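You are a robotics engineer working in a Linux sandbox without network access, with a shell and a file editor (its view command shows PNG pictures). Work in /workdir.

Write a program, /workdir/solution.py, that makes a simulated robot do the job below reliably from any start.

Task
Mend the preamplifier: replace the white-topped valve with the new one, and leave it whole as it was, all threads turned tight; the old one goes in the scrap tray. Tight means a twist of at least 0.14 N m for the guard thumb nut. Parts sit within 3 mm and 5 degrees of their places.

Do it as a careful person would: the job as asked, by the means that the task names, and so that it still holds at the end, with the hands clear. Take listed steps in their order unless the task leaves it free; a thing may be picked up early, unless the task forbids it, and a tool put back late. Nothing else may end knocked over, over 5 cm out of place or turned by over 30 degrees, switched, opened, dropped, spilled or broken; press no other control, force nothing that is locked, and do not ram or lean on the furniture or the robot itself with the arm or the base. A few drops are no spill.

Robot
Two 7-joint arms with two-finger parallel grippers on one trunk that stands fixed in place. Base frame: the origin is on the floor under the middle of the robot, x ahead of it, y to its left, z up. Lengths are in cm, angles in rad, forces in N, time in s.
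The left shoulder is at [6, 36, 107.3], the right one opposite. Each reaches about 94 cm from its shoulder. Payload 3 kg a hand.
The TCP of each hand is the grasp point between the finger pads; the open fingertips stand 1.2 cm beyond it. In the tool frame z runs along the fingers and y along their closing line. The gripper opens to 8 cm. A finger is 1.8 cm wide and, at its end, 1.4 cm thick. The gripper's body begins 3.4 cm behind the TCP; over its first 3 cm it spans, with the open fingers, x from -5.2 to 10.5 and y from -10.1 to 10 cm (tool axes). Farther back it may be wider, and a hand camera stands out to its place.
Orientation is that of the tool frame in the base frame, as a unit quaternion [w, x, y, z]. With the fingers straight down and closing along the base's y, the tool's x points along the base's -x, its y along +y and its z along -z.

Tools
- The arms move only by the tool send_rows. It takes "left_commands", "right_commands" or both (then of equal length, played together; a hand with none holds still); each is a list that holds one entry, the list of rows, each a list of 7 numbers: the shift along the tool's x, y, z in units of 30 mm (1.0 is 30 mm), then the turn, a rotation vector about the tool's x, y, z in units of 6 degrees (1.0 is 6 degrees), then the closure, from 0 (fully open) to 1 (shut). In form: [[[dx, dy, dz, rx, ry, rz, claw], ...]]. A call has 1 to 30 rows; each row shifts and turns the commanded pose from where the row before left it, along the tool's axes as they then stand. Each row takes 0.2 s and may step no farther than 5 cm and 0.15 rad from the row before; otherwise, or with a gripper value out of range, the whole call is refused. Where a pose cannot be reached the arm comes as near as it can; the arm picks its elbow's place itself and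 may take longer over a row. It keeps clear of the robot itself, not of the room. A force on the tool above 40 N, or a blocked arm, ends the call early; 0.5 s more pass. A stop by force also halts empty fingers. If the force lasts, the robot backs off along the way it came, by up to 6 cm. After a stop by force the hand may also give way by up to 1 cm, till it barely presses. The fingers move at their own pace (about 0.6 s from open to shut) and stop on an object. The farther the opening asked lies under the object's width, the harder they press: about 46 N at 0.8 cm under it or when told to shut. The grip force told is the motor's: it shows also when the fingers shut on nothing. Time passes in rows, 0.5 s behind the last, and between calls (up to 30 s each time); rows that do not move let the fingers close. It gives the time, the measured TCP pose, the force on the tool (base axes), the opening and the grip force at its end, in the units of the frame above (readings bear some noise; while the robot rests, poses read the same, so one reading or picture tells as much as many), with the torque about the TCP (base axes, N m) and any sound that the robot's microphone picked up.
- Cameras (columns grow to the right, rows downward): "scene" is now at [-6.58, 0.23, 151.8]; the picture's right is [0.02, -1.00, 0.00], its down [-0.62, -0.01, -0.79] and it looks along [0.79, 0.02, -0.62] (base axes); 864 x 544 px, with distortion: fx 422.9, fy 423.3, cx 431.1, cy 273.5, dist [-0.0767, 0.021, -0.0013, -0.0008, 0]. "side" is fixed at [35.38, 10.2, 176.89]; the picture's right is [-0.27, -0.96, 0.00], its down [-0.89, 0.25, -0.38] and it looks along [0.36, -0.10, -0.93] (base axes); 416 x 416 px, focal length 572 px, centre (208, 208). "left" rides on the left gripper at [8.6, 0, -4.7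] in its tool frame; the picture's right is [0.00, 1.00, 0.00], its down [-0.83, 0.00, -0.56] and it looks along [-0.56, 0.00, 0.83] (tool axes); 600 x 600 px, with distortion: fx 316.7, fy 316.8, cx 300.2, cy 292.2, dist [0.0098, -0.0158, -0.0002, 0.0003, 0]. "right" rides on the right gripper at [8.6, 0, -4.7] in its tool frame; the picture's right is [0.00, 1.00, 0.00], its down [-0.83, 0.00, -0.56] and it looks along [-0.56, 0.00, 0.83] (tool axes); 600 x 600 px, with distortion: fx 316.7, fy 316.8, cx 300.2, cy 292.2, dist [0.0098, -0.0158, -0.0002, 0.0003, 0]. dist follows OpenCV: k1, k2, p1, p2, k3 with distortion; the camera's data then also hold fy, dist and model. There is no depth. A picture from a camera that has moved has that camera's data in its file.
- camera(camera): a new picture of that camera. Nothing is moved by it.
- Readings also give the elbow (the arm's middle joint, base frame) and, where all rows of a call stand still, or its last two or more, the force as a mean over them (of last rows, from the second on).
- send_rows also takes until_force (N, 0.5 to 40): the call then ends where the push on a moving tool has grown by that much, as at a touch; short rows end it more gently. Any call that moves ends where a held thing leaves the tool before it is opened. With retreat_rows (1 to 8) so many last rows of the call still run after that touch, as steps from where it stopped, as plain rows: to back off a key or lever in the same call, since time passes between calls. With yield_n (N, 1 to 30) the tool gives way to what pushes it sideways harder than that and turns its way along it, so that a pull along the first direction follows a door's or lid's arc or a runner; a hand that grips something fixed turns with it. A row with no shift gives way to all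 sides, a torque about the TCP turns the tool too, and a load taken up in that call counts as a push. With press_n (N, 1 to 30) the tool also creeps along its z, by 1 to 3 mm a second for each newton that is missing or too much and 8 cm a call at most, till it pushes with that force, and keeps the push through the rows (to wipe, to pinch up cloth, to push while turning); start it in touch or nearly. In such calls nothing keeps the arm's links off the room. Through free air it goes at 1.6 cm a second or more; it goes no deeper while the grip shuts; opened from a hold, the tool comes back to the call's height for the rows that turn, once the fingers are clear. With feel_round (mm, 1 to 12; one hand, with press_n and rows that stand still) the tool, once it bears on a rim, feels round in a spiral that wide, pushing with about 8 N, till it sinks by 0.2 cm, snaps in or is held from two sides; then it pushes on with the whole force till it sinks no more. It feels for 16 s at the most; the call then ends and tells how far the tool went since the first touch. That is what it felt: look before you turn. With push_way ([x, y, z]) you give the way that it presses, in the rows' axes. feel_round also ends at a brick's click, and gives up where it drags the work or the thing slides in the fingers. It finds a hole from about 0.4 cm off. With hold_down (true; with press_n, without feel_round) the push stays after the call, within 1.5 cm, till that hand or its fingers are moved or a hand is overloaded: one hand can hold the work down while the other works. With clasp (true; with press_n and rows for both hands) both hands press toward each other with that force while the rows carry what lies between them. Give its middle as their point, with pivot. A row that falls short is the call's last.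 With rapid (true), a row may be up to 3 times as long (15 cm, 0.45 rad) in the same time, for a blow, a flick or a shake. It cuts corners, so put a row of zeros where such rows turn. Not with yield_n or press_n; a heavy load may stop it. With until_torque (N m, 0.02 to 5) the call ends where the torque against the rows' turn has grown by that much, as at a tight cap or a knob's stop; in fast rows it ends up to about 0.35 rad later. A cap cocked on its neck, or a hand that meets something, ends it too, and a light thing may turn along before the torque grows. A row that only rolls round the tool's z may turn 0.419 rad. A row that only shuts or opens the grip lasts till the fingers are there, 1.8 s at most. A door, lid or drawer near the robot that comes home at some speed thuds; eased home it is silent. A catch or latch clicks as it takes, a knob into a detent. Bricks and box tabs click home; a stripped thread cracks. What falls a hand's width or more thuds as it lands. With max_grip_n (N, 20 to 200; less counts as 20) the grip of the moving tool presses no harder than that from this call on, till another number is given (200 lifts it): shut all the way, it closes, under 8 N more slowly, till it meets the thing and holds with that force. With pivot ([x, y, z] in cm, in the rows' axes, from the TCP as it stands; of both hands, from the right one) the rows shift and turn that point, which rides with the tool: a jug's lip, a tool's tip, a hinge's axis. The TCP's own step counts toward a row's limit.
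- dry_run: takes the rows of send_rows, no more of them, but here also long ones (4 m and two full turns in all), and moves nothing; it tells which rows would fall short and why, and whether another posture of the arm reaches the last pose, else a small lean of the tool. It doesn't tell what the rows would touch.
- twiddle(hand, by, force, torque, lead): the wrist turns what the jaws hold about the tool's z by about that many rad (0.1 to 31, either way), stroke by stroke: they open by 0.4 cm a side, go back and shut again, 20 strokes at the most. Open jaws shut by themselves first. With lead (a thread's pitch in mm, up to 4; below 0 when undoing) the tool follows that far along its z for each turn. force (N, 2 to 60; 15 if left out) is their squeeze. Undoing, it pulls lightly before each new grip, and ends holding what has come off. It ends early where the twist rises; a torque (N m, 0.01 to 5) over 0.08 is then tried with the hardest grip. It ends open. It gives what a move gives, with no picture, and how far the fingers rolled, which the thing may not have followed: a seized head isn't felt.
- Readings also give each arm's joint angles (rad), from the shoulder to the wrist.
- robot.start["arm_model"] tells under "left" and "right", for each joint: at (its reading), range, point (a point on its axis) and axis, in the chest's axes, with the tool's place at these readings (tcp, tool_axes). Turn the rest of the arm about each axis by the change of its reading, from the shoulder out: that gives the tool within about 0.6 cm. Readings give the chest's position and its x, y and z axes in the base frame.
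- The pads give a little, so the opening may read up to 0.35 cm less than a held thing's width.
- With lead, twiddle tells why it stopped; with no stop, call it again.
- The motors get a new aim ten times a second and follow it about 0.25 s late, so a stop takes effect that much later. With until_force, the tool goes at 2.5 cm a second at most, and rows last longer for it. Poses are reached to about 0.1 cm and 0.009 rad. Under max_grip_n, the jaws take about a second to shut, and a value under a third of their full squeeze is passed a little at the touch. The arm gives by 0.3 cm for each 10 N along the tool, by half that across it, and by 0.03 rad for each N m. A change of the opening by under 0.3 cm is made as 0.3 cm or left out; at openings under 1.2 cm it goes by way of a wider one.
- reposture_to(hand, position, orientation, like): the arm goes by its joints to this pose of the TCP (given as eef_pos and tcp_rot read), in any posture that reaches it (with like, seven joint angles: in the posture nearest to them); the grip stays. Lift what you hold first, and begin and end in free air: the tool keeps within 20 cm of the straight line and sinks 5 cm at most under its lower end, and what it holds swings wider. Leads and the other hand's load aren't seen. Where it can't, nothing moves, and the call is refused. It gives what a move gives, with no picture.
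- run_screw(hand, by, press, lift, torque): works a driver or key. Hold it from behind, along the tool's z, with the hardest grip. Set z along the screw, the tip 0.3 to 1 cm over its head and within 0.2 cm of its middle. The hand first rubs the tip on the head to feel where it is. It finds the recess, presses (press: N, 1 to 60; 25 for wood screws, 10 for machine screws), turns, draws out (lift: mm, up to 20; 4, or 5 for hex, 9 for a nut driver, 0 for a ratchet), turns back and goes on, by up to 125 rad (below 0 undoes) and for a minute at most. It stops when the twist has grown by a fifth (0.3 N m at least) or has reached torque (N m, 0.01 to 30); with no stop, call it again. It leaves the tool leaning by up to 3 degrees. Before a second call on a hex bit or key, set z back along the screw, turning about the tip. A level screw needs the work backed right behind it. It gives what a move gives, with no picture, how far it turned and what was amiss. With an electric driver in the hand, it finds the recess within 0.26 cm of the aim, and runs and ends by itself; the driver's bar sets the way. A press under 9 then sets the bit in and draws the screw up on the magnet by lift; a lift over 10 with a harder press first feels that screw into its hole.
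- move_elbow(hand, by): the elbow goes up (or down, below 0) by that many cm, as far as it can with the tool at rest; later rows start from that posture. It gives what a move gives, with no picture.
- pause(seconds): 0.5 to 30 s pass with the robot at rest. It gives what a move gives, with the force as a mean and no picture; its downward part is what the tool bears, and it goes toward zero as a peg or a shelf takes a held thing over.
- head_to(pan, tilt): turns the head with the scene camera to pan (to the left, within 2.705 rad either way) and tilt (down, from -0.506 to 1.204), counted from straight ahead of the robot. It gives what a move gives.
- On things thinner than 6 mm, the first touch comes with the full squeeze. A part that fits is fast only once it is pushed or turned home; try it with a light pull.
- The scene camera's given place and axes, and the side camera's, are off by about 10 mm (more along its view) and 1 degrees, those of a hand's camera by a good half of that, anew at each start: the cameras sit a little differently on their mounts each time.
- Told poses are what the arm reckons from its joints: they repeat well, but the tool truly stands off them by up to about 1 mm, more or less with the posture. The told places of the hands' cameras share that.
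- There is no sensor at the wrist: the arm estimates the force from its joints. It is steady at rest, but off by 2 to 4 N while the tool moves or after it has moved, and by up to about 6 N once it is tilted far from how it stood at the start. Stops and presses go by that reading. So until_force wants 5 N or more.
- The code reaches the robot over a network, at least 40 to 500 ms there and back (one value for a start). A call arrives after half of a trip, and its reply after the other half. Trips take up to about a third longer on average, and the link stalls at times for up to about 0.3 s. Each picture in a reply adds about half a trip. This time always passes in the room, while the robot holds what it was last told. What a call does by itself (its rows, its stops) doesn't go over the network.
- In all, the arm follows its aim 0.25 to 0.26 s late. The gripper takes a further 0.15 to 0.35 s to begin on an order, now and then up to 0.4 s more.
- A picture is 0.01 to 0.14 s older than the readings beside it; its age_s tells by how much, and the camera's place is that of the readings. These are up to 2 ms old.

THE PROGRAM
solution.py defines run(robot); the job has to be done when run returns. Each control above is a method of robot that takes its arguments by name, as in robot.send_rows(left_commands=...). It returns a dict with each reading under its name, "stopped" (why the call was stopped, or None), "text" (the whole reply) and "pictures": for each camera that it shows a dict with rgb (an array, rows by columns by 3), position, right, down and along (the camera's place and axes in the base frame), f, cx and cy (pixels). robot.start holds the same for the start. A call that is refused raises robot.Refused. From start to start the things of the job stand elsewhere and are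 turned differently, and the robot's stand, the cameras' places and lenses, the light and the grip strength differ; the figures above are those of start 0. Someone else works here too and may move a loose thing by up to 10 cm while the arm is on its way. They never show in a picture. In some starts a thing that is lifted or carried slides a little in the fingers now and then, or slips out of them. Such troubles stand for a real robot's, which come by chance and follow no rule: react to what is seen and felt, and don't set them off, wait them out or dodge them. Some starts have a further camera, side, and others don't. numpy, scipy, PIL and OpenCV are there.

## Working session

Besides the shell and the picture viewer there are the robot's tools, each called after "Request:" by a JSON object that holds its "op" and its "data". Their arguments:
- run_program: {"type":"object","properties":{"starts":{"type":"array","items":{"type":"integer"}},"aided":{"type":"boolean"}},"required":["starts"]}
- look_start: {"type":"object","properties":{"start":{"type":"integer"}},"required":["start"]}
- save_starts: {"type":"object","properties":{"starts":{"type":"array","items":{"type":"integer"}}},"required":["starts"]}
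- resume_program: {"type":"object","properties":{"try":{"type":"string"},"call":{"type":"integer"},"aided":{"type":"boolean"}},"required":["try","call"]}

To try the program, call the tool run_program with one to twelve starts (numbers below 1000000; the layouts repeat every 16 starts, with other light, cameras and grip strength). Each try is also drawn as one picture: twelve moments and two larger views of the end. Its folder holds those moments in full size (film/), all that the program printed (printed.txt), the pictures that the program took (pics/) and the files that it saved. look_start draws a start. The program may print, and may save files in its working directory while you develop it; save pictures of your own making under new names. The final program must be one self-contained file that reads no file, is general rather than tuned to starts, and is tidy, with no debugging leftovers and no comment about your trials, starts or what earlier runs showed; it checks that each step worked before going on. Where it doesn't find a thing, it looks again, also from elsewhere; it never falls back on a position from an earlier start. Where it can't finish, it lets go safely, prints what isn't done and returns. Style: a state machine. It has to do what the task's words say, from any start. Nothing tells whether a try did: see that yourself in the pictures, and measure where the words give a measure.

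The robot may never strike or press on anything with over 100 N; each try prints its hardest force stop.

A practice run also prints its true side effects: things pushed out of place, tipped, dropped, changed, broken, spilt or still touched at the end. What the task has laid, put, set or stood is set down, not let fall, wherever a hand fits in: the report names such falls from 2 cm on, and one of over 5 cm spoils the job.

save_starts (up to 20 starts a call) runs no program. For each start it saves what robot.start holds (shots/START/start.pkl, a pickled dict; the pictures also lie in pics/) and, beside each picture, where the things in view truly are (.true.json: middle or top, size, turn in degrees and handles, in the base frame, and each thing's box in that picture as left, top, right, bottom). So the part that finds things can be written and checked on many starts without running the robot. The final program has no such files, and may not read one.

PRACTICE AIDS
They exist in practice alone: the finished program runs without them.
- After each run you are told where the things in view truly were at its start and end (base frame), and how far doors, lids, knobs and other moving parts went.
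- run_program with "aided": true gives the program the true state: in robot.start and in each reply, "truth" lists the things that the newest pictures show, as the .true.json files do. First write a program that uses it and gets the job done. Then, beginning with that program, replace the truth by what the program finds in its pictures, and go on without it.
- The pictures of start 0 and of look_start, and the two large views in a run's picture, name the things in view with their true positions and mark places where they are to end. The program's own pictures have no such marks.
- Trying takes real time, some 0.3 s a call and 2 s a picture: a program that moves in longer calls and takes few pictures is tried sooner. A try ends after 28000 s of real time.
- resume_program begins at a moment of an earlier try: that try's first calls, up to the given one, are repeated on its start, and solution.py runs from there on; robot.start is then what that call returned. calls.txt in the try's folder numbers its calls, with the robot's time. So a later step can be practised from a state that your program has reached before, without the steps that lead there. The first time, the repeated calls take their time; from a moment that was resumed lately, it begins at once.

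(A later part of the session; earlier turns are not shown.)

```bash
cd /workdir; cat src/50_skills.py
```

```text
# ---------------------------------------------------------------- looking, taking and putting


class Grip(NamedTuple):
    """A way to hold a part: the hand's pose in the part's frame, and the width between the fingers.

    The fingers come down `slack` wider than that, and off that pose by `askew` where room is scarce.
    A grip that turns a part over tells as `rest` how it sets the part down.
    """
    pose: np.ndarray
    width: float
    cost: float = 0.0
    slack: float = 1.8
    askew: np.ndarray = np.eye(4)
    rest: np.ndarray = None

    @property
    def opening(self):
        return self.width + self.slack

    @property
    def approach(self):
        return self.pose @ self.askew


class Pinch:
    """A family of grips on a part as it rests: the pads meet between two points, with the hand at one of the yaws.

    A row of numbers picks one: the yaw, the share of the way between the points, the hand's lean and roll, where the
    part sits across and along the pads, and by what angle and distance the fingers come down askew.
    """

    def __init__(self, kind, width, a, b, yaws, roll=0, skew=7):
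        self.kind, self.width, self.ends, self.yaws = kind, width, np.array([a, b], float), yaws
        self.low = np.array([0, 0, -45, -roll, -0.5, 0.1, -skew, -0.4])
        self.high = np.array([0, 1, 80, roll, 0.5, 0.85, skew, 0.4])
        self.samples = self.grips(np.array([(yaw, share, lean, 0, 0, 0.4, 0, 0) for yaw in yaws[::1 + len(yaws) // 12]
                                            for share, lean in ((0.5, 0), (0.15, 30), (0.85, 30))]))

    def grips(self, rows):
        yaw, share, lean, roll, across, short, skew, aside = rows.T
        upright = pose(self.ends[0] + np.outer(share, self.ends[1] - self.ends[0])) @ turn(EZ, yaw)
        hands = upright @ turn(EX, roll) @ turn(EY, lean) @ DOWN @ pose(np.outer(across, EX) - np.outer(short, EZ))
        lowest = lambda P: (hands[:, 2, :3] @ P.T).min(1) + hands[:, 2, 3]
        hands[:, 2, 3] += np.maximum(0, 0.15 - lowest(skin(finger_shapes(self.width), 9)))
        steep = lowest(HAND_SKIN) < 0.5
        rests = turn(EZ, yaw) @ turn(EY, np.clip(lean, -15, 45) - lean) @ turn(EZ, -yaw) @ self.kind.rest
        costs = np.abs(rows[:, 1:] - (0.5, 0, 0, 0, 0.3, 0, 0)) @ (0.2, 0.004, 0.01, 0.8, 0.6, 0.03, 0.6) + 0.5 * steep
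        return [Grip(T, self.width, cost, 0.8, askew, rest if tipped else None) for T, cost, askew, rest, tipped
                in zip(inv(self.kind.rest) @ hands, costs, turn(EZ, skew) @ pose(np.outer(aside, EY)), rests, steep)]


class Socket(NamedTuple):
    """How a part goes home: the depth that it sinks, and how it is turned (degrees) for each try."""
    depth: float
    turns: tuple = (0, 0, 0)


class Seat(NamedTuple):
    """A place on `base` that may catch a falling part, and the play that it has there (cm, degrees)."""
    base: Part
    local: np.ndarray
    play: tuple = (0.1, 0.1, 0.15, 0, 0, 0)

    @property
    def pose(self):
        return self.base.pose @ self.local


class Replan(Trouble):
    """Things have changed, and the step has to be thought out anew."""


def from_above(height, width, yaws=range(0, 360, 15), cost=0.0):
    return [Grip(shift(z=height) @ turn(EZ, yaw) @ DOWN, width, cost) for yaw in yaws]


def all_round(T, step=15):
    return [T @ turn(EZ, yaw) for yaw in range(0, 360, step)]


class Worker:
    """The two arms at the bench, with what they can do to any part."""

    def __init__(self, robot, parts):
        readings = dict(robot.start)
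        self.arms = [Arm(robot, name, readings) for name in ("left", "right")]
        self.room = Room(self.arms, parts)
        self.grips, self.way_out = {}, None

    def other(self, arm):
        return self.arms[1 - self.arms.index(arm)]

    def nearest_arm(self, p):
        return min(self.arms, key=lambda arm: np.linalg.norm(arm.shoulder - p))

    def riders(self, part):
        return [rider for rider in self.room.parts if rider.parent is part]

    def carried(self, part):
        """The bodies that ride on a part, in its own frame."""
        return [(rider.kind.shapes, rider.local) for rider in self.riders(part)]

    # ------------------------------------------------------------ moving about

    def travel(self, arm, goal, alone=True):
        """Takes the hand to a pose through free air; with `alone`, the other hand makes room first."""
        if alone and apart(self.other(arm).pose, self.other(arm).home)[0] > 3:
            self.go_home(self.other(arm))
        if self.room.clearance(arm, goal[None], arm.gap, self.room.burden(arm)).min() < -0.2:
            raise Trouble(f"the {arm.name} hand has no room where it is to go")
        poses = Trip(self.room, arm, goal).plan()
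        if poses is None and (goal is arm.home or self.room.load(arm)):
            arm.play(self.room.wriggle(arm), until_force=2 * TOUCH)
            poses = Trip(self.room, arm, goal).plan()
        if poses is None and goal is not arm.home:
            self.go_home(arm)
            poses = Trip(self.room, arm, goal).plan()
        if poses is None:
            raise Trouble(f"the {arm.name} arm has no free way")
        arm.follow(poses)
        far, angle = apart(arm.pose, goal)
        if far > 1.0 or angle > 3:
            raise Trouble(f"the {arm.name} arm fell short by {far:.1f} cm and {angle:.0f} degrees")

    def go_home(self, arm):
        self.travel(arm, arm.home, alone=False)
        if not self.room.load(arm) and np.abs(arm.reading("joint angles") - arm.home_joints).max() > 0.5:
            x, y, z, w = Rotation.from_matrix(arm.home[:3, :3]).as_quat()
            arm.call("reposture_to", hand=arm.name, position=arm.home[:3, 3].tolist(), orientation=[w, x, y, z],
                     like=arm.home_joints.tolist())

    def back_out(self):
        """Leaves a tight place by the way the hand came in."""
        if self.way_out:
            (arm, place), self.way_out = self.way_out, None
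            arm.move(pose(place, arm.pose[:3, :3]), cm=1.0)

    # ------------------------------------------------------------ looking

    def look(self, arm):
        """Takes a picture; it also shows how the hand's load sits in the fingers."""
        view = arm.picture()
        view.masks.append(self.other(arm).body)
        self.check_hold(arm, view)
        view.masks += [part.body for part in self.room.parts if part.parent in self.arms]
        view.sort_colours(self.room.wood, self.room.bodies())
        return view

    def gaze(self, arm, target, yaw, far=24.0, tilt=0.0, roll=0.0):
        """Looks at a point with the hand at about that yaw and tilt. Gives the view, or None if no pose will do."""
        outward, poses, costs = turn(EZ, heading(target - arm.shoulder)), [], []
        for more, farther, aside in itertools.product((0, 12, 24, 36), (0, 4, 9), (0, -20, 20)):
            lean = outward @ turn(EY, -tilt - more) @ turn(EX, roll) @ inv(outward)
            back = pose(-carry(MOUNT, (0, 0, far + farther)))
            poses.append(pose(target) @ lean @ turn(EZ, yaw + aside) @ DOWN @ back)
            costs.append(more / 40 + farther / 15 + abs(aside) / 40)
        rating = self.room.ease(arm, poses, arm.gap, 0, [self.other(arm)]) - costs
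        clear = self.room.clearance(arm, np.array(poses), arm.gap, self.room.burden(arm), [self.other(arm)])
        rating[clear.min(0) < 1.5] = -np.inf
        if rating.max() == -np.inf:
            return None
        self.travel(arm, poses[rating.argmax()])
        return self.look(arm)

    def vantage(self, arm, part):
        """A pose a short straight move away from which the camera sees a part well past the fingers and their load."""
        T, load = arm.pose, self.room.burden(arm)
        moves = carry(turn(EZ, heading((T @ MOUNT)[:3, 2])), lattice((0, -2, -4, -7, -10, 3), (0, -5, 5), (0, 3, -1)))
        poses = pose(moves) @ T
        P = (carry(part.pose, part.kind.skin[::3]) - poses[:, None, :3, 3]) @ T[:3, :3]
        Q = carry(inv(MOUNT), P)
        covered = hidden([(PALM + finger_shapes(arm.gap), np.eye(4)), load], MOUNT[:3, 3], P)
        share = ((np.abs(Q[..., :2]) < 0.85 * Q[..., 2:]).all(-1) & ~covered).mean(1)
        free = np.min([self.room.clearance(arm, pose(u * moves) @ T, arm.gap, load) for u in (0.3, 0.65, 1)], (0, 1))
        _, room, forearms = arm.chain.step(np.tile(arm.reading("joint angles"), (len(poses), 1)), poses)
        margins = np.array([free - 1.5, room - 0.1, self.room.forearm_room(arm, forearms),
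                            arm.elbow_room - arm.side * forearms[:, 0, 1]])
        hazard = Hazard(self.room, arm).along(moves)
        rating = np.minimum(share, 0.6) - 0.006 * np.linalg.norm(moves, axis=1) - 0.04 * hazard
        return poses[np.where((margins >= np.minimum(margins[:, :1], 0)).all(0), rating, -np.inf).argmax()]

    def measure(self, views, part, spread=0.4, riders=(), rise=0.0):
        """Fits a standing part to the views. Gives its pose and how much of its outline the views bear out.

        `rise` allows for the camera's height being off, which would throw a close view out sideways.
        """
        group = [part, *riders]
        move, support = fit(views, [member.body for member in group], pose(part.middle),
                            (spread, spread, rise, 0, 0, 0 if part.kind.round else 8 * spread), self.room.bodies(group))
        return raised(move @ part.pose, -move[2, 3]), support

    def confirm(self, views, part, wanted=False):
        """Whether a part is still where it was; None if the views can't tell."""
        riders = self.riders(part)
        others = self.room.bodies([part, *riders])
        alike = resemblance(views, part.kind, part.pose, others, [rider.body for rider in riders])
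        if alike is None and not wanted:
            return None
        T, support = self.measure(views, part, riders=riders)
        close = np.linalg.norm(views[0].eye[:3, 3] - part.middle) < 17
        if support * max(0.8 if alike is None else alike, 0.6 if close else 0.25) ** 0.5 > 0.3:
            part.pose = T
            return True
        return None if not wanted and alike > 0.35 else False

    def seek(self, views, part, radius=None, least=0.47):
        """Searches the views for a part, within `radius` of where it was or wherever the bench is free.

        One that has fallen may lie on another part, have toppled or be propped up on something.
        """
        places = self.room.places(0.5)
        if part.dropped:
            places = np.vstack([places, self.room.ledges([part])])
        if radius:
            places = places[np.linalg.norm((places - part.middle)[:, :2], axis=1) < radius]
        else:
            places = places[self.room.vacant(places)]
        others, carried = self.room.bodies([part, *self.riders(part)]), self.carried(part)

        def find(kind):
            return kind, *search(views, kind, places, others, carried, 12 if part.dropped and not kind.propped else 7)

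        finds = list(map(find, part.kinds if part.dropped else [part.kind]))
        if part.dropped and radius and max(rating for *_, rating in finds) < 0.62:
            finds += map(find, PROPPED.get(part.kinds[0], ()))
        kind, T, rating = max(finds, key=lambda found: found[2])
        part.lost = rating < least
        if not part.lost:
            part.kind, part.pose = kind, T @ kind.nearest_likeness(T, part.local)
        return not part.lost

    def review(self, arm, wanted=None, view=None):
        """Brings all that a picture shows close by up to date."""
        view, moved = view or self.look(arm), []
        for part in self.room.parts:
            near = part.parent is None and part.known and np.linalg.norm(part.middle - view.eye[:3, 3]) < 35
            if near or part is wanted:
                before = part.middle
                if self.confirm([view], part, part is wanted) is False:
                    part.lost = part.dropped or not self.seek([view], part, 14)
                if part.lost or np.linalg.norm(part.middle - before) > 1.0:
                    moved.append(part.name)
        if moved:
            raise Replan(f"not where it was: the {', the '.join(moved)}")
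        return view

    def take_stock(self, centre, views=()):
        """Looks the bench over till every loose part is accounted for, or all the ways to look are used up."""
        loose, views = [part for part in self.room.parts if part.parent is None], list(views)
        for yaw, least in ((0, 0.47), (50, 0.44), (-50, 0.38)):
            for dy in (22, -22) if yaw or not views else ():
                lost = [part.middle for part in loose if part.lost and part.placed]
                target = lost[0] * (1, 1, 0) + (0, dy / 4, self.room.height) if yaw and lost else centre + (0, dy, 0)
                arm = self.nearest_arm(target + (0, dy / 2, 0))
                views.append(self.gaze(arm, target, yaw * arm.side, 32, 10))
            views = [view for view in views if view]
            for part in loose:
                if views and not part.lost and self.confirm(views, part) is False:
                    part.lost = True
            for part in loose:
                if views and part.lost and part.placed:
                    part.dropped |= bool(yaw) and part.kinds[0] in (*TUMBLED, *PROPPED)
                    self.seek(views, part, 18, least)
                if views and part.lost and (yaw or not part.placed):
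                    self.seek(views, part, None, least)
            if not any(part.lost for part in loose):
                break

    def look_closely(self, target):
        arm = self.nearest_arm(target)
        return list(filter(None, [self.gaze(arm, target, yaw * arm.side, 21) for yaw in (0, -70)]))

    def rate_seat(self, views, part, seat):
        """How well the views bear out that a part sits in a seat, and its pose there."""
        T = seat.pose @ part.kind.nearest_likeness(seat.pose, part.pose)
        middle, play = T @ pose(part.kind.skin.mean(0)), np.array(seat.play)
        move, support = fit(views, [(part.kind.shapes, T)], middle, play, self.room.bodies())
        strayed = (np.abs((inv(middle) @ move @ middle)[:3, 3]) > 2 * play[:3] + 0.1).any()
        return 0.0 if strayed else support - 0.04 * np.count_nonzero(play[3:]), move @ T

    def look_below(self, part, seats):
        """Looks where a part fell, and first at the seats nearby that may have caught it. Gives the views."""
        off = lambda seat: np.linalg.norm((seat.pose[:3, 3] - part.middle)[:2])
        seats, views = sorted((seat for seat in seats if off(seat) < 10), key=off), []
        if seats:
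            views = self.look_closely(carry(seats[0].pose, part.kind.middle))
        if views:
            finds = [(*self.rate_seat(views, part, seat), seat) for seat in seats]
            rating, T, seat = max(finds, key=lambda found: found[0])
            if rating > 0.55:
                part.attach(seat.base, T)
                return views
        return views + self.look_closely(part.middle)
< truncated lines 295-348 >
...ng, lift, [part, self.other(arm)], joint_room)
            rating[rows] = ease.reshape(len(rows), -1)
        return rating

    def suit(self, part, poses, ways):
        """How easily a part could be taken in the best of the ways (an arm and its grips) at each of the poses."""
        ratings = [self.rate(arm, part, poses, [grip], 4)[0] - grip.cost for arm, grips in ways for grip in grips]
        return np.max(ratings, 0)

    def choose(self, part, grips, goals=(), arms=None, lifts=(4, 4), joint_room=0.45):
        """The best arm and grip to take a part with, such that it can be put at one of the goals; or None."""
        self.need(part)
        best = -np.inf, None
        for arm in arms or self.arms:
            taking = self.rate(arm, part, [part.pose], grips, lifts[0], joint_room)[:, 0]
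            usable = [grip for grip, rating in zip(grips, taking) if rating > -np.inf]
            taking = taking[taking > -np.inf]
            putting = self.rate(arm, part, goals, usable, lifts[1]).max(1) if len(goals) else taking
            for grip, a, b in zip(usable, taking, putting):
                effort = grip.cost + 0.002 * sum(apart(arm.pose, part.pose @ grip.pose)) + 0.1 * self.arms.index(arm)
                best = max(best, (min(a, b) + 0.3 * max(a, b) - effort, (arm, grip)), key=lambda option: option[0])
        return best[1]

    def roomiest(self, arm, part, pinches):
        """Searches the families for the grips that keep farthest from what lies round a part."""
        dice, grips = self.room.dice, []
        for pinch in pinches:
            tried = dice.uniform(pinch.low, pinch.high, (2400, 8))
            tried[:, 0] = dice.choice(pinch.yaws, len(tried))
            for scatter in np.geomspace(0.2, 0.015, 10):
                found = pinch.grips(tried)
                merit, hand = self.rate_pinches(arm, part, found)
                best = np.argsort(-merit)[:30]
                if scatter < 0.1 and merit[best[-1]] > 0.35:
                    break
                varied = np.repeat(tried[best], 12, 0)
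                scattered = dice.normal(varied, scatter * (pinch.high - pinch.low))
                varied[:, 1:] = np.clip(scattered, pinch.low, pinch.high)[:, 1:]
                tried = np.vstack([tried[best], varied])
            grips += [found[k] for k in best if hand[k] > 0.4]
        return grips + [grip._replace(cost=grip.cost - 0.5, slack=1.8, askew=np.eye(4)) for grip in grips]

    def rate_pinches(self, arm, part, grips):
        """For grips of one width: a rating that goes by their tightest spot, and the room of the hand's body."""
        hands = part.pose @ np.array([grip.approach for grip in grips])
        free = lambda poses: self.room.clearance(arm, poses, grips[0].opening, spare=[part, *self.arms])
        hand, fingers = np.minimum(free(hands), free(raised(hands, 3)))
        hand = np.minimum(hand, gaps([(HAND, np.eye(4))], hands, carry(part.pose, part.kind.skin))[0] + 0.2)
        tightest = np.minimum(hand - 0.4, fingers)
        comfort = 0.05 * np.minimum(hand, 2.5) - [0.15 * grip.cost for grip in grips]
        merit = np.minimum(tightest, 0.4) + comfort * np.clip(tightest / 0.2, 0.2, 1)
        best = np.argsort(-merit)[:600]
        room, forearms = arm.reach(hands[best], 3)
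        merit[best] += 5 * ((room > 0.15) & (self.room.forearm_room(arm, forearms) > 0.5))
        return merit - 5, hand

    def reach_for(self, arm, part, grip, lift=4):
        """Brings the open fingers round a part. Near the bench, they feel for it and keep just off it."""
        arm.jaws(grip.opening)
        self.travel(arm, raised(part.pose @ grip.approach, lift))
        view = self.review(arm, part.base)
        if part.parent:
            T, support = self.measure([view], part, 0.15)
            if support > 0.25:
                part.pose = T
        arm.settle(raised(part.pose @ grip.approach, lift))
        self.way_out = arm, arm.pose[:3, 3]
        tips = carry(part.pose @ grip.approach, skin(finger_shapes(grip.opening), 9))[:, 2].min()
        short = max(0, self.room.height + 0.5 - tips)
        arm.creep(raised(part.pose @ grip.approach, short))
        views = [self.look(arm)] + ([view] if grip.slack > 1 else [])
        T, support = self.measure(views, part, 0.12 if grip.slack > 1 else 0.3, rise=0.1)
        if support < 0.2:
            self.drop(part)
            raise Trouble(f"the {part.name} is not between the fingers")
        part.pose = T
        hand = part.pose @ grip.pose if grip.slack > 1 else raised(arm.pose, -short)
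        if short:
            arm.feel(raised(hand, -0.2), 0.1)
            hand = raised(hand, max(0, arm.pose[2, 3] + 0.2 - hand[2, 3]))
            arm.move(hand)
        arm.settle(hand)

    def close_on(self, arm, part, grip):
        """Shuts the fingers, which square the part up between them."""
        arm.jaws(0)
        if abs(arm.gap - grip.width) > 0.45:
            gap = arm.gap
            arm.jaws(grip.opening)
            raise Trouble(f"the fingers shut to {gap:.1f} cm, which is not the {part.name}")
        off = inv(arm.pose) @ part.pose @ grip.pose
        part.attach(arm, arm.pose @ twist(np.r_[off[:3, 3] * (1, 0, 1), rotvec(off) * EY]) @ inv(grip.pose))
        self.grips[part], part.kind, part.pull = grip, part.kind.level, arm.down

    def lift(self, arm, height):
        """Draws the load straight up, gently at first."""
        start, self.way_out = arm.pose, (arm, arm.pose[:3, 3] + height * EZ)
        arm.move(raised(start, min(height, 2.4)), cm=0.3)
        self.way_out = None
        if height > 2.4:
            arm.move(raised(start, height), cm=1.0)
        self.look(arm)

    def take(self, part, grips, goals=(), arms=None, lifts=(4, 4)):
        """Gets a part into a hand, unless it is there. Gives the arm, or None if no grip will do."""
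        if part.parent in self.arms:
            return part.parent
        choice = self.choose(part, grips, goals, arms, lifts)
        if choice is None:
            return None
        arm, grip = choice
        self.reach_for(arm, part, grip, min(lifts[0], 5))
        self.close_on(arm, part, grip)
        self.lift(arm, lifts[0])
        return arm

    # ------------------------------------------------------------ putting

    def best_goal(self, part, goals, lift, costs=0.0, joint_room=0.45):
        arm, hands = part.parent, np.array(goals) @ inv(part.local)
        turning = np.array([apart(arm.pose, hand)[1] for hand in hands])
        rating = self.room.ease(arm, hands, self.grips[part].opening, lift, [self.other(arm)], joint_room)
        rating -= costs + 0.002 * turning
        return goals[rating.argmax()] if rating.max() > -np.inf else None

    def let_go(self, part, parent, T, lift):
        arm = part.parent
        arm.jaws(self.grips[part].opening)
        part.attach(parent, T)
        self.way_out = arm, arm.pose[:3, 3] + lift * EZ
        self.back_out()

    def free_place(self, part, rest, keep_from, merit):
        """The best pose at which to set a held part down on the bench, or None."""
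        arm, places = part.parent, self.room.places(2.0, 2.5)
        places = places[np.linalg.norm(places - arm.shoulder, axis=1) < 88]
        goals = np.concatenate([pose(places) @ turn(EZ, yaw) @ rest for yaw in range(0, 360, 30)])
        free = gaps([(part.kind.shapes, np.eye(4))], goals, self.room.obstacles(arm, self.arms))[0]
        corners = goals[:, None, :3, :3] @ skin(part.kind.shapes, 20)[..., None]
        inset = self.room.inset(corners[..., 0] + goals[:, None, :3, 3]).min(1)
        hazard = np.tile(Hazard(self.room, arm).along(places + 6 * EZ - part.middle), 12)
        costs = 0.2 * hazard - np.minimum(free, 4) / 2 - np.minimum(inset, 4.5) / 3
        for point, needed in keep_from:
            costs += np.maximum(0, needed - np.linalg.norm((goals[:, :3, 3] - point)[:, :2], axis=1)) / 3
        order = [k for k in np.argsort(costs) if free[k] > 1.0 and inset[k] > 0.8]
        for first in range(0, len(order), 400):
            some = order[first:first + 400]
            gains = merit(goals[some]) if merit else 0
            goal = self.best_goal(part, raised(goals[some], 0.15), 4, costs[some] - gains)
            if goal is not None:
                return raised(goal, -0.15)
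        return None

    def park(self, part, keep_from=(), merit=None):
        """Sets a held part down on a free place of the bench.

        `keep_from` lists points with the room that they need, and `merit` rates poses for what is to come.
        """
        arm, rest = part.parent, self.grips[part].rest
        goal = None if rest is None else self.free_place(part, resting(rest, part.kind.skin), keep_from, None)
        turned = goal is not None
        if not turned:
            goal = self.free_place(part, part.kind.rest, keep_from, merit)
        if goal is None:
            raise Trouble(f"there is no room to set the {part.name} down")
        self.travel(arm, raised(goal @ inv(part.local), 4))
        view = self.review(arm)
        under = np.vstack([part.kind.border(goal), carry(goal, part.kind.skin) * (1, 1, 0) + self.room.height * EZ])
        under = under[view.shows(under, self.room.bodies())]
        bare = view.tint("wood", under, lambda image: cv2.dilate(image, np.ones((13, 13))))
        if len(under) > 10 and bare.mean() < 0.8:
            raise Trouble(f"the place for the {part.name} is not free")
        self.way_out = arm, arm.pose[:3, 3]
        arm.creep(raised(goal @ inv(part.local), 0.7))
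        self.set_down(part, goal)
        self.let_go(part, None, pose((part.pose[:3, 3] - goal[:3, 3]) * (1, 1, 0)) @ goal, 4)
        if turned:
            self.drop(part)

    def set_down(self, part, goal):
        arm = part.parent
        for _ in range(3):
            touched = arm.feel(raised(goal @ inv(part.local), -0.6), 0.15)
            self.check_hold(arm)
            if not touched or part.pose[2, 3] - goal[2, 3] < 0.3:
                return
            self.look(arm)
        raise Trouble(f"the {part.name} does not come down to its place")

    def line_up(self, part, base, local, height):
        """Looks at `base` afresh and holds a part at a height over its place there."""
        arm = part.parent
        hand = lambda: base.pose @ local @ inv(part.local)
        self.travel(arm, raised(hand(), height + 1.6))
        arm.settle(self.vantage(arm, base), 0.5)
        T, support = self.measure([self.review(arm, base)], base, 0.1)
        if support > 0.3:
            base.pose = T
        arm.settle(raised(hand(), height + 1.6), 0.5)
        self.way_out = arm, arm.pose[:3, 3]
        arm.settle(raised(hand(), height), 0.06)

    def sink(self, part, goal, within):
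        """Lowers a held part; where it lands on a rim, it feels round for the way in. Tells whether it went down."""
        arm = part.parent
        height = lambda: part.pose[2, 3] - goal[2, 3]
        for _ in range(4):
            before = height()
            arm.feel(raised(arm.pose, -height() - 0.5))
            for step in (lambda: arm.press(8, 5), lambda: self.look(arm), lambda: arm.press(9, 2, feel_round=4)):
                self.check_hold(arm)
                if height() < within:
                    return True
                step()
            self.check_hold(arm)
            if height() < within or height() > before - 0.25:
                break
        return height() < within

    def feel_in(self, part, base, local, socket):
        """Lowers a held part into its place on `base`, and gives its pose there."""
        self.need(base)
        for yaw in socket.turns:
            self.line_up(part, base, local @ turn(EZ, yaw), socket.depth + 0.4)
            if self.sink(part, base.pose @ local, min(socket.depth / 2, 0.5)):
                return base.pose @ local
            self.back_out()
        raise Trouble(f"the {part.name} does not go into its place")

    def snap_home(self, part, forces):
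        """Pushes a held part straight down till its push fit takes."""
        arm = part.parent
        for force in forces:
            arm.press(force, 8)
            if "snap" in arm.readings["text"]:
                return
        raise Trouble(f"the {part.name} does not snap home")

    def plan_drag(self, arm, part, grips, bearings):
        """How to bear on a part and where to draw it, so that one of the grips gains room: (rating, bearing, move)."""
        spare, shares = [part, *self.arms], np.linspace(0, 1, 5)
        rating = self.rate(arm, part, [part.pose], bearings, 2)[:, 0] - [bearing.cost for bearing in bearings]
        bearings = [bearings[k] for k in np.argsort(-rating)[:40] if rating[k] > -np.inf]
        if not bearings:
            return -np.inf, None, None
        moves = np.vstack([circle((0, 0, 0), far, far / 3.5)[0] for far in (2, 3.5, 5)])
        things = self.room.obstacles(arm, spare)
        free = [gaps([(part.kind.shapes, np.eye(4))], pose(u * moves) @ part.pose, things)[0] for u in shares]
        inset = self.room.inset(carry(part.pose, part.kind.skin) + np.vstack([moves, 0 * EX])[:, None]).min(1)
        drawn = pose(moves) @ part.pose
        room = [self.room.clearance(arm, drawn @ grip.pose, grip.opening, spare=spare) for grip in grips]
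        room = np.minimum(np.array(room), 1.2).sum(1)
        gain = (room.max(0) + room.mean(0)) / 3 + np.minimum(inset[:-1], 3) / 8 - 0.03 * np.linalg.norm(moves, axis=1)
        gain[(np.min(free, 0) < np.minimum(free[0], 0.4) - 0.15) | (inset[:-1] < min(1, inset[-1]))] = -np.inf
        ease = np.min([self.rate(arm, part, pose(u * moves) @ part.pose, bearings, 2) for u in shares[::2]], 0)
        rating = ease / 2 + 2 * gain - [[bearing.cost] for bearing in bearings]
        row, column = np.unravel_index(rating.argmax(), rating.shape)
        return rating.max(), bearings[row], moves[column]

    def drag(self, part, grips, bearings):
        """Bears on a hemmed-in part with the fingertips and draws it to where one of the grips has room."""
        rating, bearing, move, arm = max(((*self.plan_drag(arm, part, grips, bearings), arm) for arm in self.arms),
                                         key=lambda plan: plan[0])
        if rating == -np.inf:
            raise Trouble(f"the {part.name} can't be reached")
        hand = lambda height: raised(part.pose @ bearing.pose, height)
        arm.jaws(bearing.opening)
        self.travel(arm, hand(2))
        self.review(arm, part)
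        arm.settle(hand(2))
        self.way_out = arm, arm.pose[:3, 3]
        arm.creep(hand(0.5))
        arm.feel(hand(-0.9), 0.1)
        arm.press(7, 3)
        height = arm.pose[2, 3]
        for _ in range(5):
            if arm.pose[2, 3] > height - 0.4:
                arm.press(7, 5, move / 5)
        part.pose, part.lost = pose(move) @ part.pose, True
        self.way_out = arm, np.r_[arm.pose[:2, 3], height + 2]
        self.back_out()
        arm.jaws(5)
```

```bash
cd /workdir; sed -n 293,350p src/50_skills.py; cat dev/hooks.py
```

```text
                return views
        return views + self.look_closely(part.middle)

    def need(self, *parts):
        missing = [part.base.name for part in parts if not part.known]
        if missing:
            raise Trouble(f"not to be found: the {', the '.join(missing)}")

    def drop(self, part):
        """Notes that a part has fallen, to somewhere below where it was."""
        spot, part.kind = part.middle, part.kinds[0]
        rest = part.kind.rest
        part.attach(None, pose((spot - carry(rest, part.kind.middle)) * (1, 1, 0) + self.room.height * EZ) @ rest)
        part.lost = part.dropped = True

    def check_hold(self, arm, view=None):
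        """Makes sure that the hand still has its load and, with a view, measures how that sits in the fingers."""
        part = self.room.load(arm)
        if part is None:
            return
        if arm.gap < self.grips[part].width - 0.7:
            self.drop(part)
            raise Replan(f"the {part.name} slipped out of the fingers")
        if view is not None:
            part.local = pose(self.slide(arm, part, view)) @ part.local
            part.pull = arm.down

    def slide(self, arm, part, view):
        """How far a load has slid along the finger pads. It goes the way it is pulled now, or was when last seen."""
        axes, best = frame((0, 0, 0), np.cross(EY, arm.down), EY, arm.down), (0.25, np.zeros(3))
        ways = [arm.down] + [part.pull] * (between(arm.down, part.pull) > 20)
        for guess in [np.zeros(3), *(far * way for way in ways for far in (0.7, 1.4, 2.1))]:
            about = arm.pose @ pose(guess) @ axes
            move, support = fit([view], [(part.kind.shapes, arm.pose @ pose(guess) @ part.local)], about,
                                (0.1, 0.1, 0.3, 1.5, 1.5, 1.5), self.room.bodies())
            slid = (inv(arm.pose @ axes) @ move @ about)[:3, 3]
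            best = max(best, (support - 0.12 * guess.any(), slid), key=lambda option: option[0])
        return carry(axes, best[1] * (np.abs(best[1]) > (0.35, np.inf, 0.22)))

    def holds(self, part, grips):
        """Whether a part is in a hand by one of the grips."""
        return part.parent in self.arms and any(self.grips[part] is grip for grip in grips)

    def has_slid(self, part):
        """How far a held part is from where it was gripped."""
        return np.linalg.norm((part.local @ self.grips[part].pose)[:3, 3])

    # ------------------------------------------------------------ taking

    def rate(self, arm, part, poses, grips, lift, joint_room=0.45):
        """How easily the arm gets at the part with each grip (rows), were it at each of the poses (columns)."""
        rating = np.full((len(grips), len(poses)), -np.inf)
        for opening in {grip.opening for grip in grips}:
            rows = [k for k, grip in enumerate(grips) if grip.opening == opening]
            hands = np.concatenate([np.array(poses) @ grips[k].approach for k in rows])
            ease = self.room.ease(arm, hands, opening, lift, [part, self.other(arm)], joint_room)
            rating[rows] = ease.reshape(len(rows), -1)
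        return rating


# ======== dev hooks: logging against the truth, state dumps for resuming
import os, pickle, time, traceback, glob, json
np.set_printoptions(suppress=True, precision=2, linewidth=200)
_log = open("log.txt", "w", buffering=1)
_J, _N, _CPU = [None], [0], [time.process_time()]
TRUE = {"guard plate": ("guard plate", .49), "shield": ("valve shield", 4.33), "left nut": ("guard thumb nut", .75), "right nut": ("guard thumb nut", .75),
        "new valve": ("valve", 4.1), "old valve": ("white-topped valve", 4.1), "holder": ("valve holder", 1.), "scrap tray": ("scrap tray", 1.2)}
def log(*a):
    t = _J[0].arms[0].readings["time_s"] if _J[0] else 0
    print(f"[{_N[0]} {t:.0f}s]", *a, file=_log)
def terr(part, T=None, frame_=None):
    if part.name not in TRUE: return ""
    name, z = TRUE[part.name]; T = part.pose if T is None else T; c = carry(T, (0, 0, z))
    ts = [t for t in _J[0].arms[0].readings.get("truth", []) if t["name"] == name and "centre" in t]
    if not ts: return ""
    t = min(ts, key=lambda t: np.linalg.norm(t["centre"] - c)); e = c - t["centre"]
    return f"ERR {e if frame_ is None else e @ frame_[:3, :3]} yaw {heading(T[:3, 0]):.1f}/{t['yaw']} tilt {between(T[:3, 2], EZ):.1f}/{t['tilt']}"
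def wrap_(cls, name, after=None, before=None):
    f = getattr(cls, name)
    def g(self, *a, **k):
        if before: before(self, *a, **k)
        r = f(self, *a, **k)
        if after: after(self, r, *a, **k)
        return r
    setattr(cls, name, g)
def _call(self, r, tool, **k):
    _N[0] += 1
    extra = [l[:200] for l in r["text"].split("\n") if l.strip() and not l.startswith(("stops so far", "left_", "right_", "chest", "head", "time_s", "truth", "left joints", "right joints"))]
    if tool == "camera": extra = []
    if tool == "twiddle" or "until_torque" in k: extra.append(f"STOPPED={r['stopped']}")
    extra = [e.split("; the commanded")[0].replace("the force on the tool changed by as much as was asked", "TOUCH").replace(f" ({self.name} hand)", "") for e in extra]
    if any(w in e for e in extra for w in ("leant", "blocked", "heard", "left the tool")): log("  NOTE", *extra)
    opts = {a: b for a, b in k.items() if not a.endswith("commands") and a not in ("hand", "camera", "position", "orientation", "like")}
    rows = k.get(self.name + "_commands", [[]])[0]
    cpu = time.process_time() - _CPU[0]; _CPU[0] += cpu
    log(f"    {self.name[0]} {tool} {len(rows) or ''} {opts or ''} p={self.pose[:3, 3]} yaw={heading(-self.pose[:3, 0]):.1f} lean={between(self.pose[:3, 2], -EZ):.1f} F={self.reading('ft_force')} Mz={self.reading('moment')[2]:.2f} gap={self.gap} q={self.reading('joint angles')} cpu={cpu:.1f}", *extra)
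wrap_(Arm, "call", _call)
def _pre(s, poses, **o): s._pred = s.trace(poses, s.reading("joint angles"))[0] if len(poses) > 7 and not o else None
def _post(s, r, poses, **o):
    if s._pred is not None and not r:
        q = s.reading("joint angles"); e = s.chain.forward(np.array([q, s._pred]))[1][:, 3, 1]
        if np.abs(q - s._pred).max() > 0.25 or abs(e[0] - e[1]) > 2 or s.side * e[0] > s.elbow_room + 1: log(f"  PRED {s.name} dq={q - s._pred} elbow {e} room {s.elbow_room:.0f}")
wrap_(Arm, "play", _post, _pre)
wrap_(Worker, "measure", lambda s, r, views, part, *a, **k: log(f"  measure {part.name} sup={r[1]:.2f} d={r[0][:3, 3] - part.pose[:3, 3]} at {r[0][:3, 3]} {heading(r[0][:3, 0]):.2f}", terr(part, r[0])))
wrap_(Worker, "confirm", lambda s, r, views, part, *a, **k: r is False and log(f"  NOT CONFIRMED {part.name}"))
wrap_(Worker, "seek", lambda s, r, views, part, *a, **k: log(f"  seek {part.name} {r}", *(([k for k, v in KINDS.items() if v is part.kind][0], part.pose[:3, 3], terr(part)) if r else ())))
wrap_(Worker, "slide", lambda s, r, arm, part, view: log(f"  {'SLIDE' if r.any() else 'hold'} {part.name} move={r} belief", terr(part, None, arm.pose)))
wrap_(Worker, "sink", lambda s, r, part, goal, w: log(f"  sink {part.name} {r} off={(part.pose[:3, 3] - goal[:3, 3])} yaw={heading((inv(goal) @ part.pose)[:3, 0]):.2f}"))
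wrap_(Worker, "vantage", lambda s, r, arm, part: apart(r, arm.pose)[0] > 0.1 and log(f"  vantage {part.name} {(r[:3, 3] - arm.pose[:3, 3])}"))
wrap_(Room, "wriggle", lambda s, r, arm: log(f"  WRIGGLE {arm.name} {apart(arm.pose, r[-1])}"))
wrap_(Arm, "press", lambda s, r, force, rows, *a, **o: o and log(f"  felt round {s.readings['text'].split('first touch: ')[-1][:22].split(chr(10))[0]}"))
wrap_(Worker, "choose", lambda s, r, part, *a, **k: log(f"  choose {part.name}", r and (r[0].name, r[1].pose[:3, 3], r[1].pose[:3, 2])))
wrap_(Worker, "let_go", before=lambda s, part, parent, T, lift: log(f"  let go {part.name} {part.pose[:3, 3]}", None if T is None else T[:3, 3]))
wrap_(Job, "calibrate", lambda s, r, views, sp: log(f"  calibrated n={len(views)} amp {s.amp.pose[:3, 3]} {heading(s.amp.pose[:3, 0]):.2f} fix {views[0].camera.fix[:3, 3]} {np.degrees(rotvec(views[0].camera.fix))}", terr(s.shield)))
wrap_(Job, "find_stripe", lambda s, r, arm: log(f"  stripe {r}", terr(s.new)))
wrap_(Job, "recover", before=lambda s, state, trouble: log(f"TROUBLE {state.name}: {trouble}"))
_fit = fit
def fit(views, bodies, about, spread, *a, **k):
    r = _fit(views, bodies, about, spread, *a, **k)
    if _state[0] is State.INSPECT and tuple(spread) == (0.1, 0.1, 0.3, 0, 0, 0): log(f"  inspect sup={r[1]:.2f} move={r[0][:3, 3]}")
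    return r
wrap_(Job, "find_amp", lambda s, r: log(f"  found amp {s.amp.pose[:3, 3]}"))
wrap_(Job, "proves_tight", lambda s, r, arm: log(f"  proves_tight {r}"))
wrap_(Job, "tray_is_filled", lambda s, r: log(f"  tray filled {r}"))
wrap_(Worker, "look_below", lambda s, r, part, seats: log(f"  look_below {part.name} -> {part.parent and part.parent.name}", [(t["centre"], t["yaw"], t["tilt"]) for t in s.arms[0].readings.get("truth", []) if t["name"] == TRUE[part.name][0]]))
_stripe = stripe
def stripe(view, T, others):
    r = _stripe(view, T, others); log(f"  stripe? cam yaw {heading(-view.hand[:3, 0]):.0f}", r[0] and f"{wrap(r[0] + heading(T[:3, 0]) - 180):.1f} facing {r[1]:.2f}"); return r
KINDS = {**{k: v for k, v in globals().items() if isinstance(v, Kind)}, **{f"PROPPED{i}_{n}": k for i, ks in enumerate(PROPPED.values()) for n, k in enumerate(ks)}}
GRIPS_ = lambda: {f"{k}": v for k, v in globals().items() if isinstance(v, Grip)}
def dump(s, state, **more):
    ref = lambda p: None if p is None else p.name
    parts = [s.amp, s.tray, s.holder, s.new, s.old, s.shield, s.plate, *s.nuts]
    d = dict(state=state, parts={p.name: (ref(p.parent), p.local, p.lost, [k for k, v in KINDS.items() if v is p.kind][0], p in s.room.parts, p in s.fast, p.dropped) for p in parts},
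             room=(s.room.height, s.room.corners, s.room.wood, s.room.clutter), cams=[(a.camera.fix, a.camera.wood, a.claw) for a in s.arms], model=s.arms[0].readings["arm_model"],
             grips={p.name: tuple(g) for p, g in s.grips.items()}, call=_N[0])
    if more: d.update(more); d["room"] = (*d["room"][:2], d["room"][2].astype(np.float32), d["room"][3].astype(np.float32))
    pickle.dump(d, open(f"{'view' if more else 'state'}_{_N[0]:04d}.pkl", "wb"))
def _pic(arm, v):
    p = dict(arm.readings["pictures"][arm.name]); p["rgb"] = cv2.imencode(".png", np.ascontiguousarray(p["rgb"]))[1]
    dump(_J[0], "", pic=p, arm=arm.name, readings={k: v for k, v in arm.readings.items() if k != "pictures"})
wrap_(Arm, "picture", _pic)
for st in list(State)[:-1]:
    wrap_(Job, st.name.lower(), before=lambda s, st=st: (log(f"STATE {st.name}"), dump(s, st.name)))
_INJ = @INJECT@; _done = set(); _follow = Arm.follow; _state = [None]; _rng = np.random.default_rng(int(time.time() * 1000) % 2**31)
def follow(s, poses):
    part = _J[0].room.load(s)
    if part and (_state[0], part.name) not in _done and len(poses) > 6:
        _done.add((_state[0], part.name))
        if _rng.random() < _INJ.get(part.name.split()[-1], 0):
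            k = int(_rng.integers(1, len(poses) - 3)); _follow(s, poses[:k])
            s.claw = 1 - (s.gap + 1.2) / 8; s.play(poses[k:k + 3]); log(f"INJECT drop {part.name} near {part.middle - _J[0].amp.pose[:3, 3]}"); s.jaws(0)
            raise Trouble("injected drop")
    _follow(s, poses)
Arm.follow = follow
for st in list(State)[:-1]:
    wrap_(Job, st.name.lower(), before=lambda s, st=st: _state.__setitem__(0, st))
wrap_(Worker, "drag", before=lambda s, part, *a: log(f"  DRAG {part.name} at {part.middle - s.amp.pose[:3, 3]}"))
class Gone(BaseException): pass
def _gone(s, r, part, seats):
    for t in s.arms[0].readings.get("truth", []):
        if t["name"] == TRUE[part.name][0] and t.get("centre", [0, 0, 99])[2] < 70: log("GONE", t["name"], t["centre"]); raise Gone
wrap_(Worker, "look_below", _gone)
wrap_(Worker, "rate_seat", lambda s, r, views, part, seat: log(f"  seat {part.name} {seat.local[:3, 3]} {r[0]:.2f}"))
def restore(robot, d):
    j = Job(robot); parts = {p.name: p for p in j.room.parts}; things = {**parts, **{a.name: a for a in j.arms}, None: None}
    for n, (parent, local, lost, kind, there, tight, *dropped) in d["parts"].items():
        p = parts[n]; p.parent, p.local, p.lost, p.kind = things[parent], local, lost, KINDS[kind]
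        if not there: j.room.parts.remove(p)
        if tight: j.fast.add(p)
        p.dropped = any(dropped)
    j.room.height, j.room.corners, j.room.wood, j.room.clutter = d["room"]
    for arm in j.arms if j.room.corners is not None else (): arm.elbow_room = max(abs(arm.shoulder[1]) + 9, (arm.side * j.room.corners[:, 1]).max() - 9.5)
    for a, c in zip(j.arms, d["cams"]): a.camera.fix, a.camera.wood, a.claw = c
    j.grips = {parts[n]: next((v for v in GRIPS_().values() if np.allclose(v.pose, g[0])), Grip(*g)) for n, g in d["grips"].items()}
    return j
def run(robot):
    try:
        if "arm_model" not in robot.start or robot.start["time_s"] > 1:
            for line in open("/workdir/dev/resume.txt").read().strip().split("\n"):
                run_, call, *code = line.split(" ", 2); folder = glob.glob(f"/workdir/runs/{run_}*")[0]
                when = [float(l.split()[1]) for l in open(folder + "/calls.txt") if l.split()[0] == call][0]
                if abs(when - robot.start["time_s"]) < 0.11: break
            d = pickle.load(open(f"{folder}/state_{int(call):04d}.pkl", "rb"))
            robot.start["arm_model"] = d["model"]; _N[0] = d["call"]
            _J[0] = j = restore(robot, d)
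            if code: exec(open("/workdir/dev/" + code[0]).read(), {**globals(), "j": j})
            j.run(State[d["state"]])
        else:
            _J[0] = Job(robot); _J[0].run()
    except Gone: print("GONE")
    except Exception:
        traceback.print_exc(file=_log); raise
```

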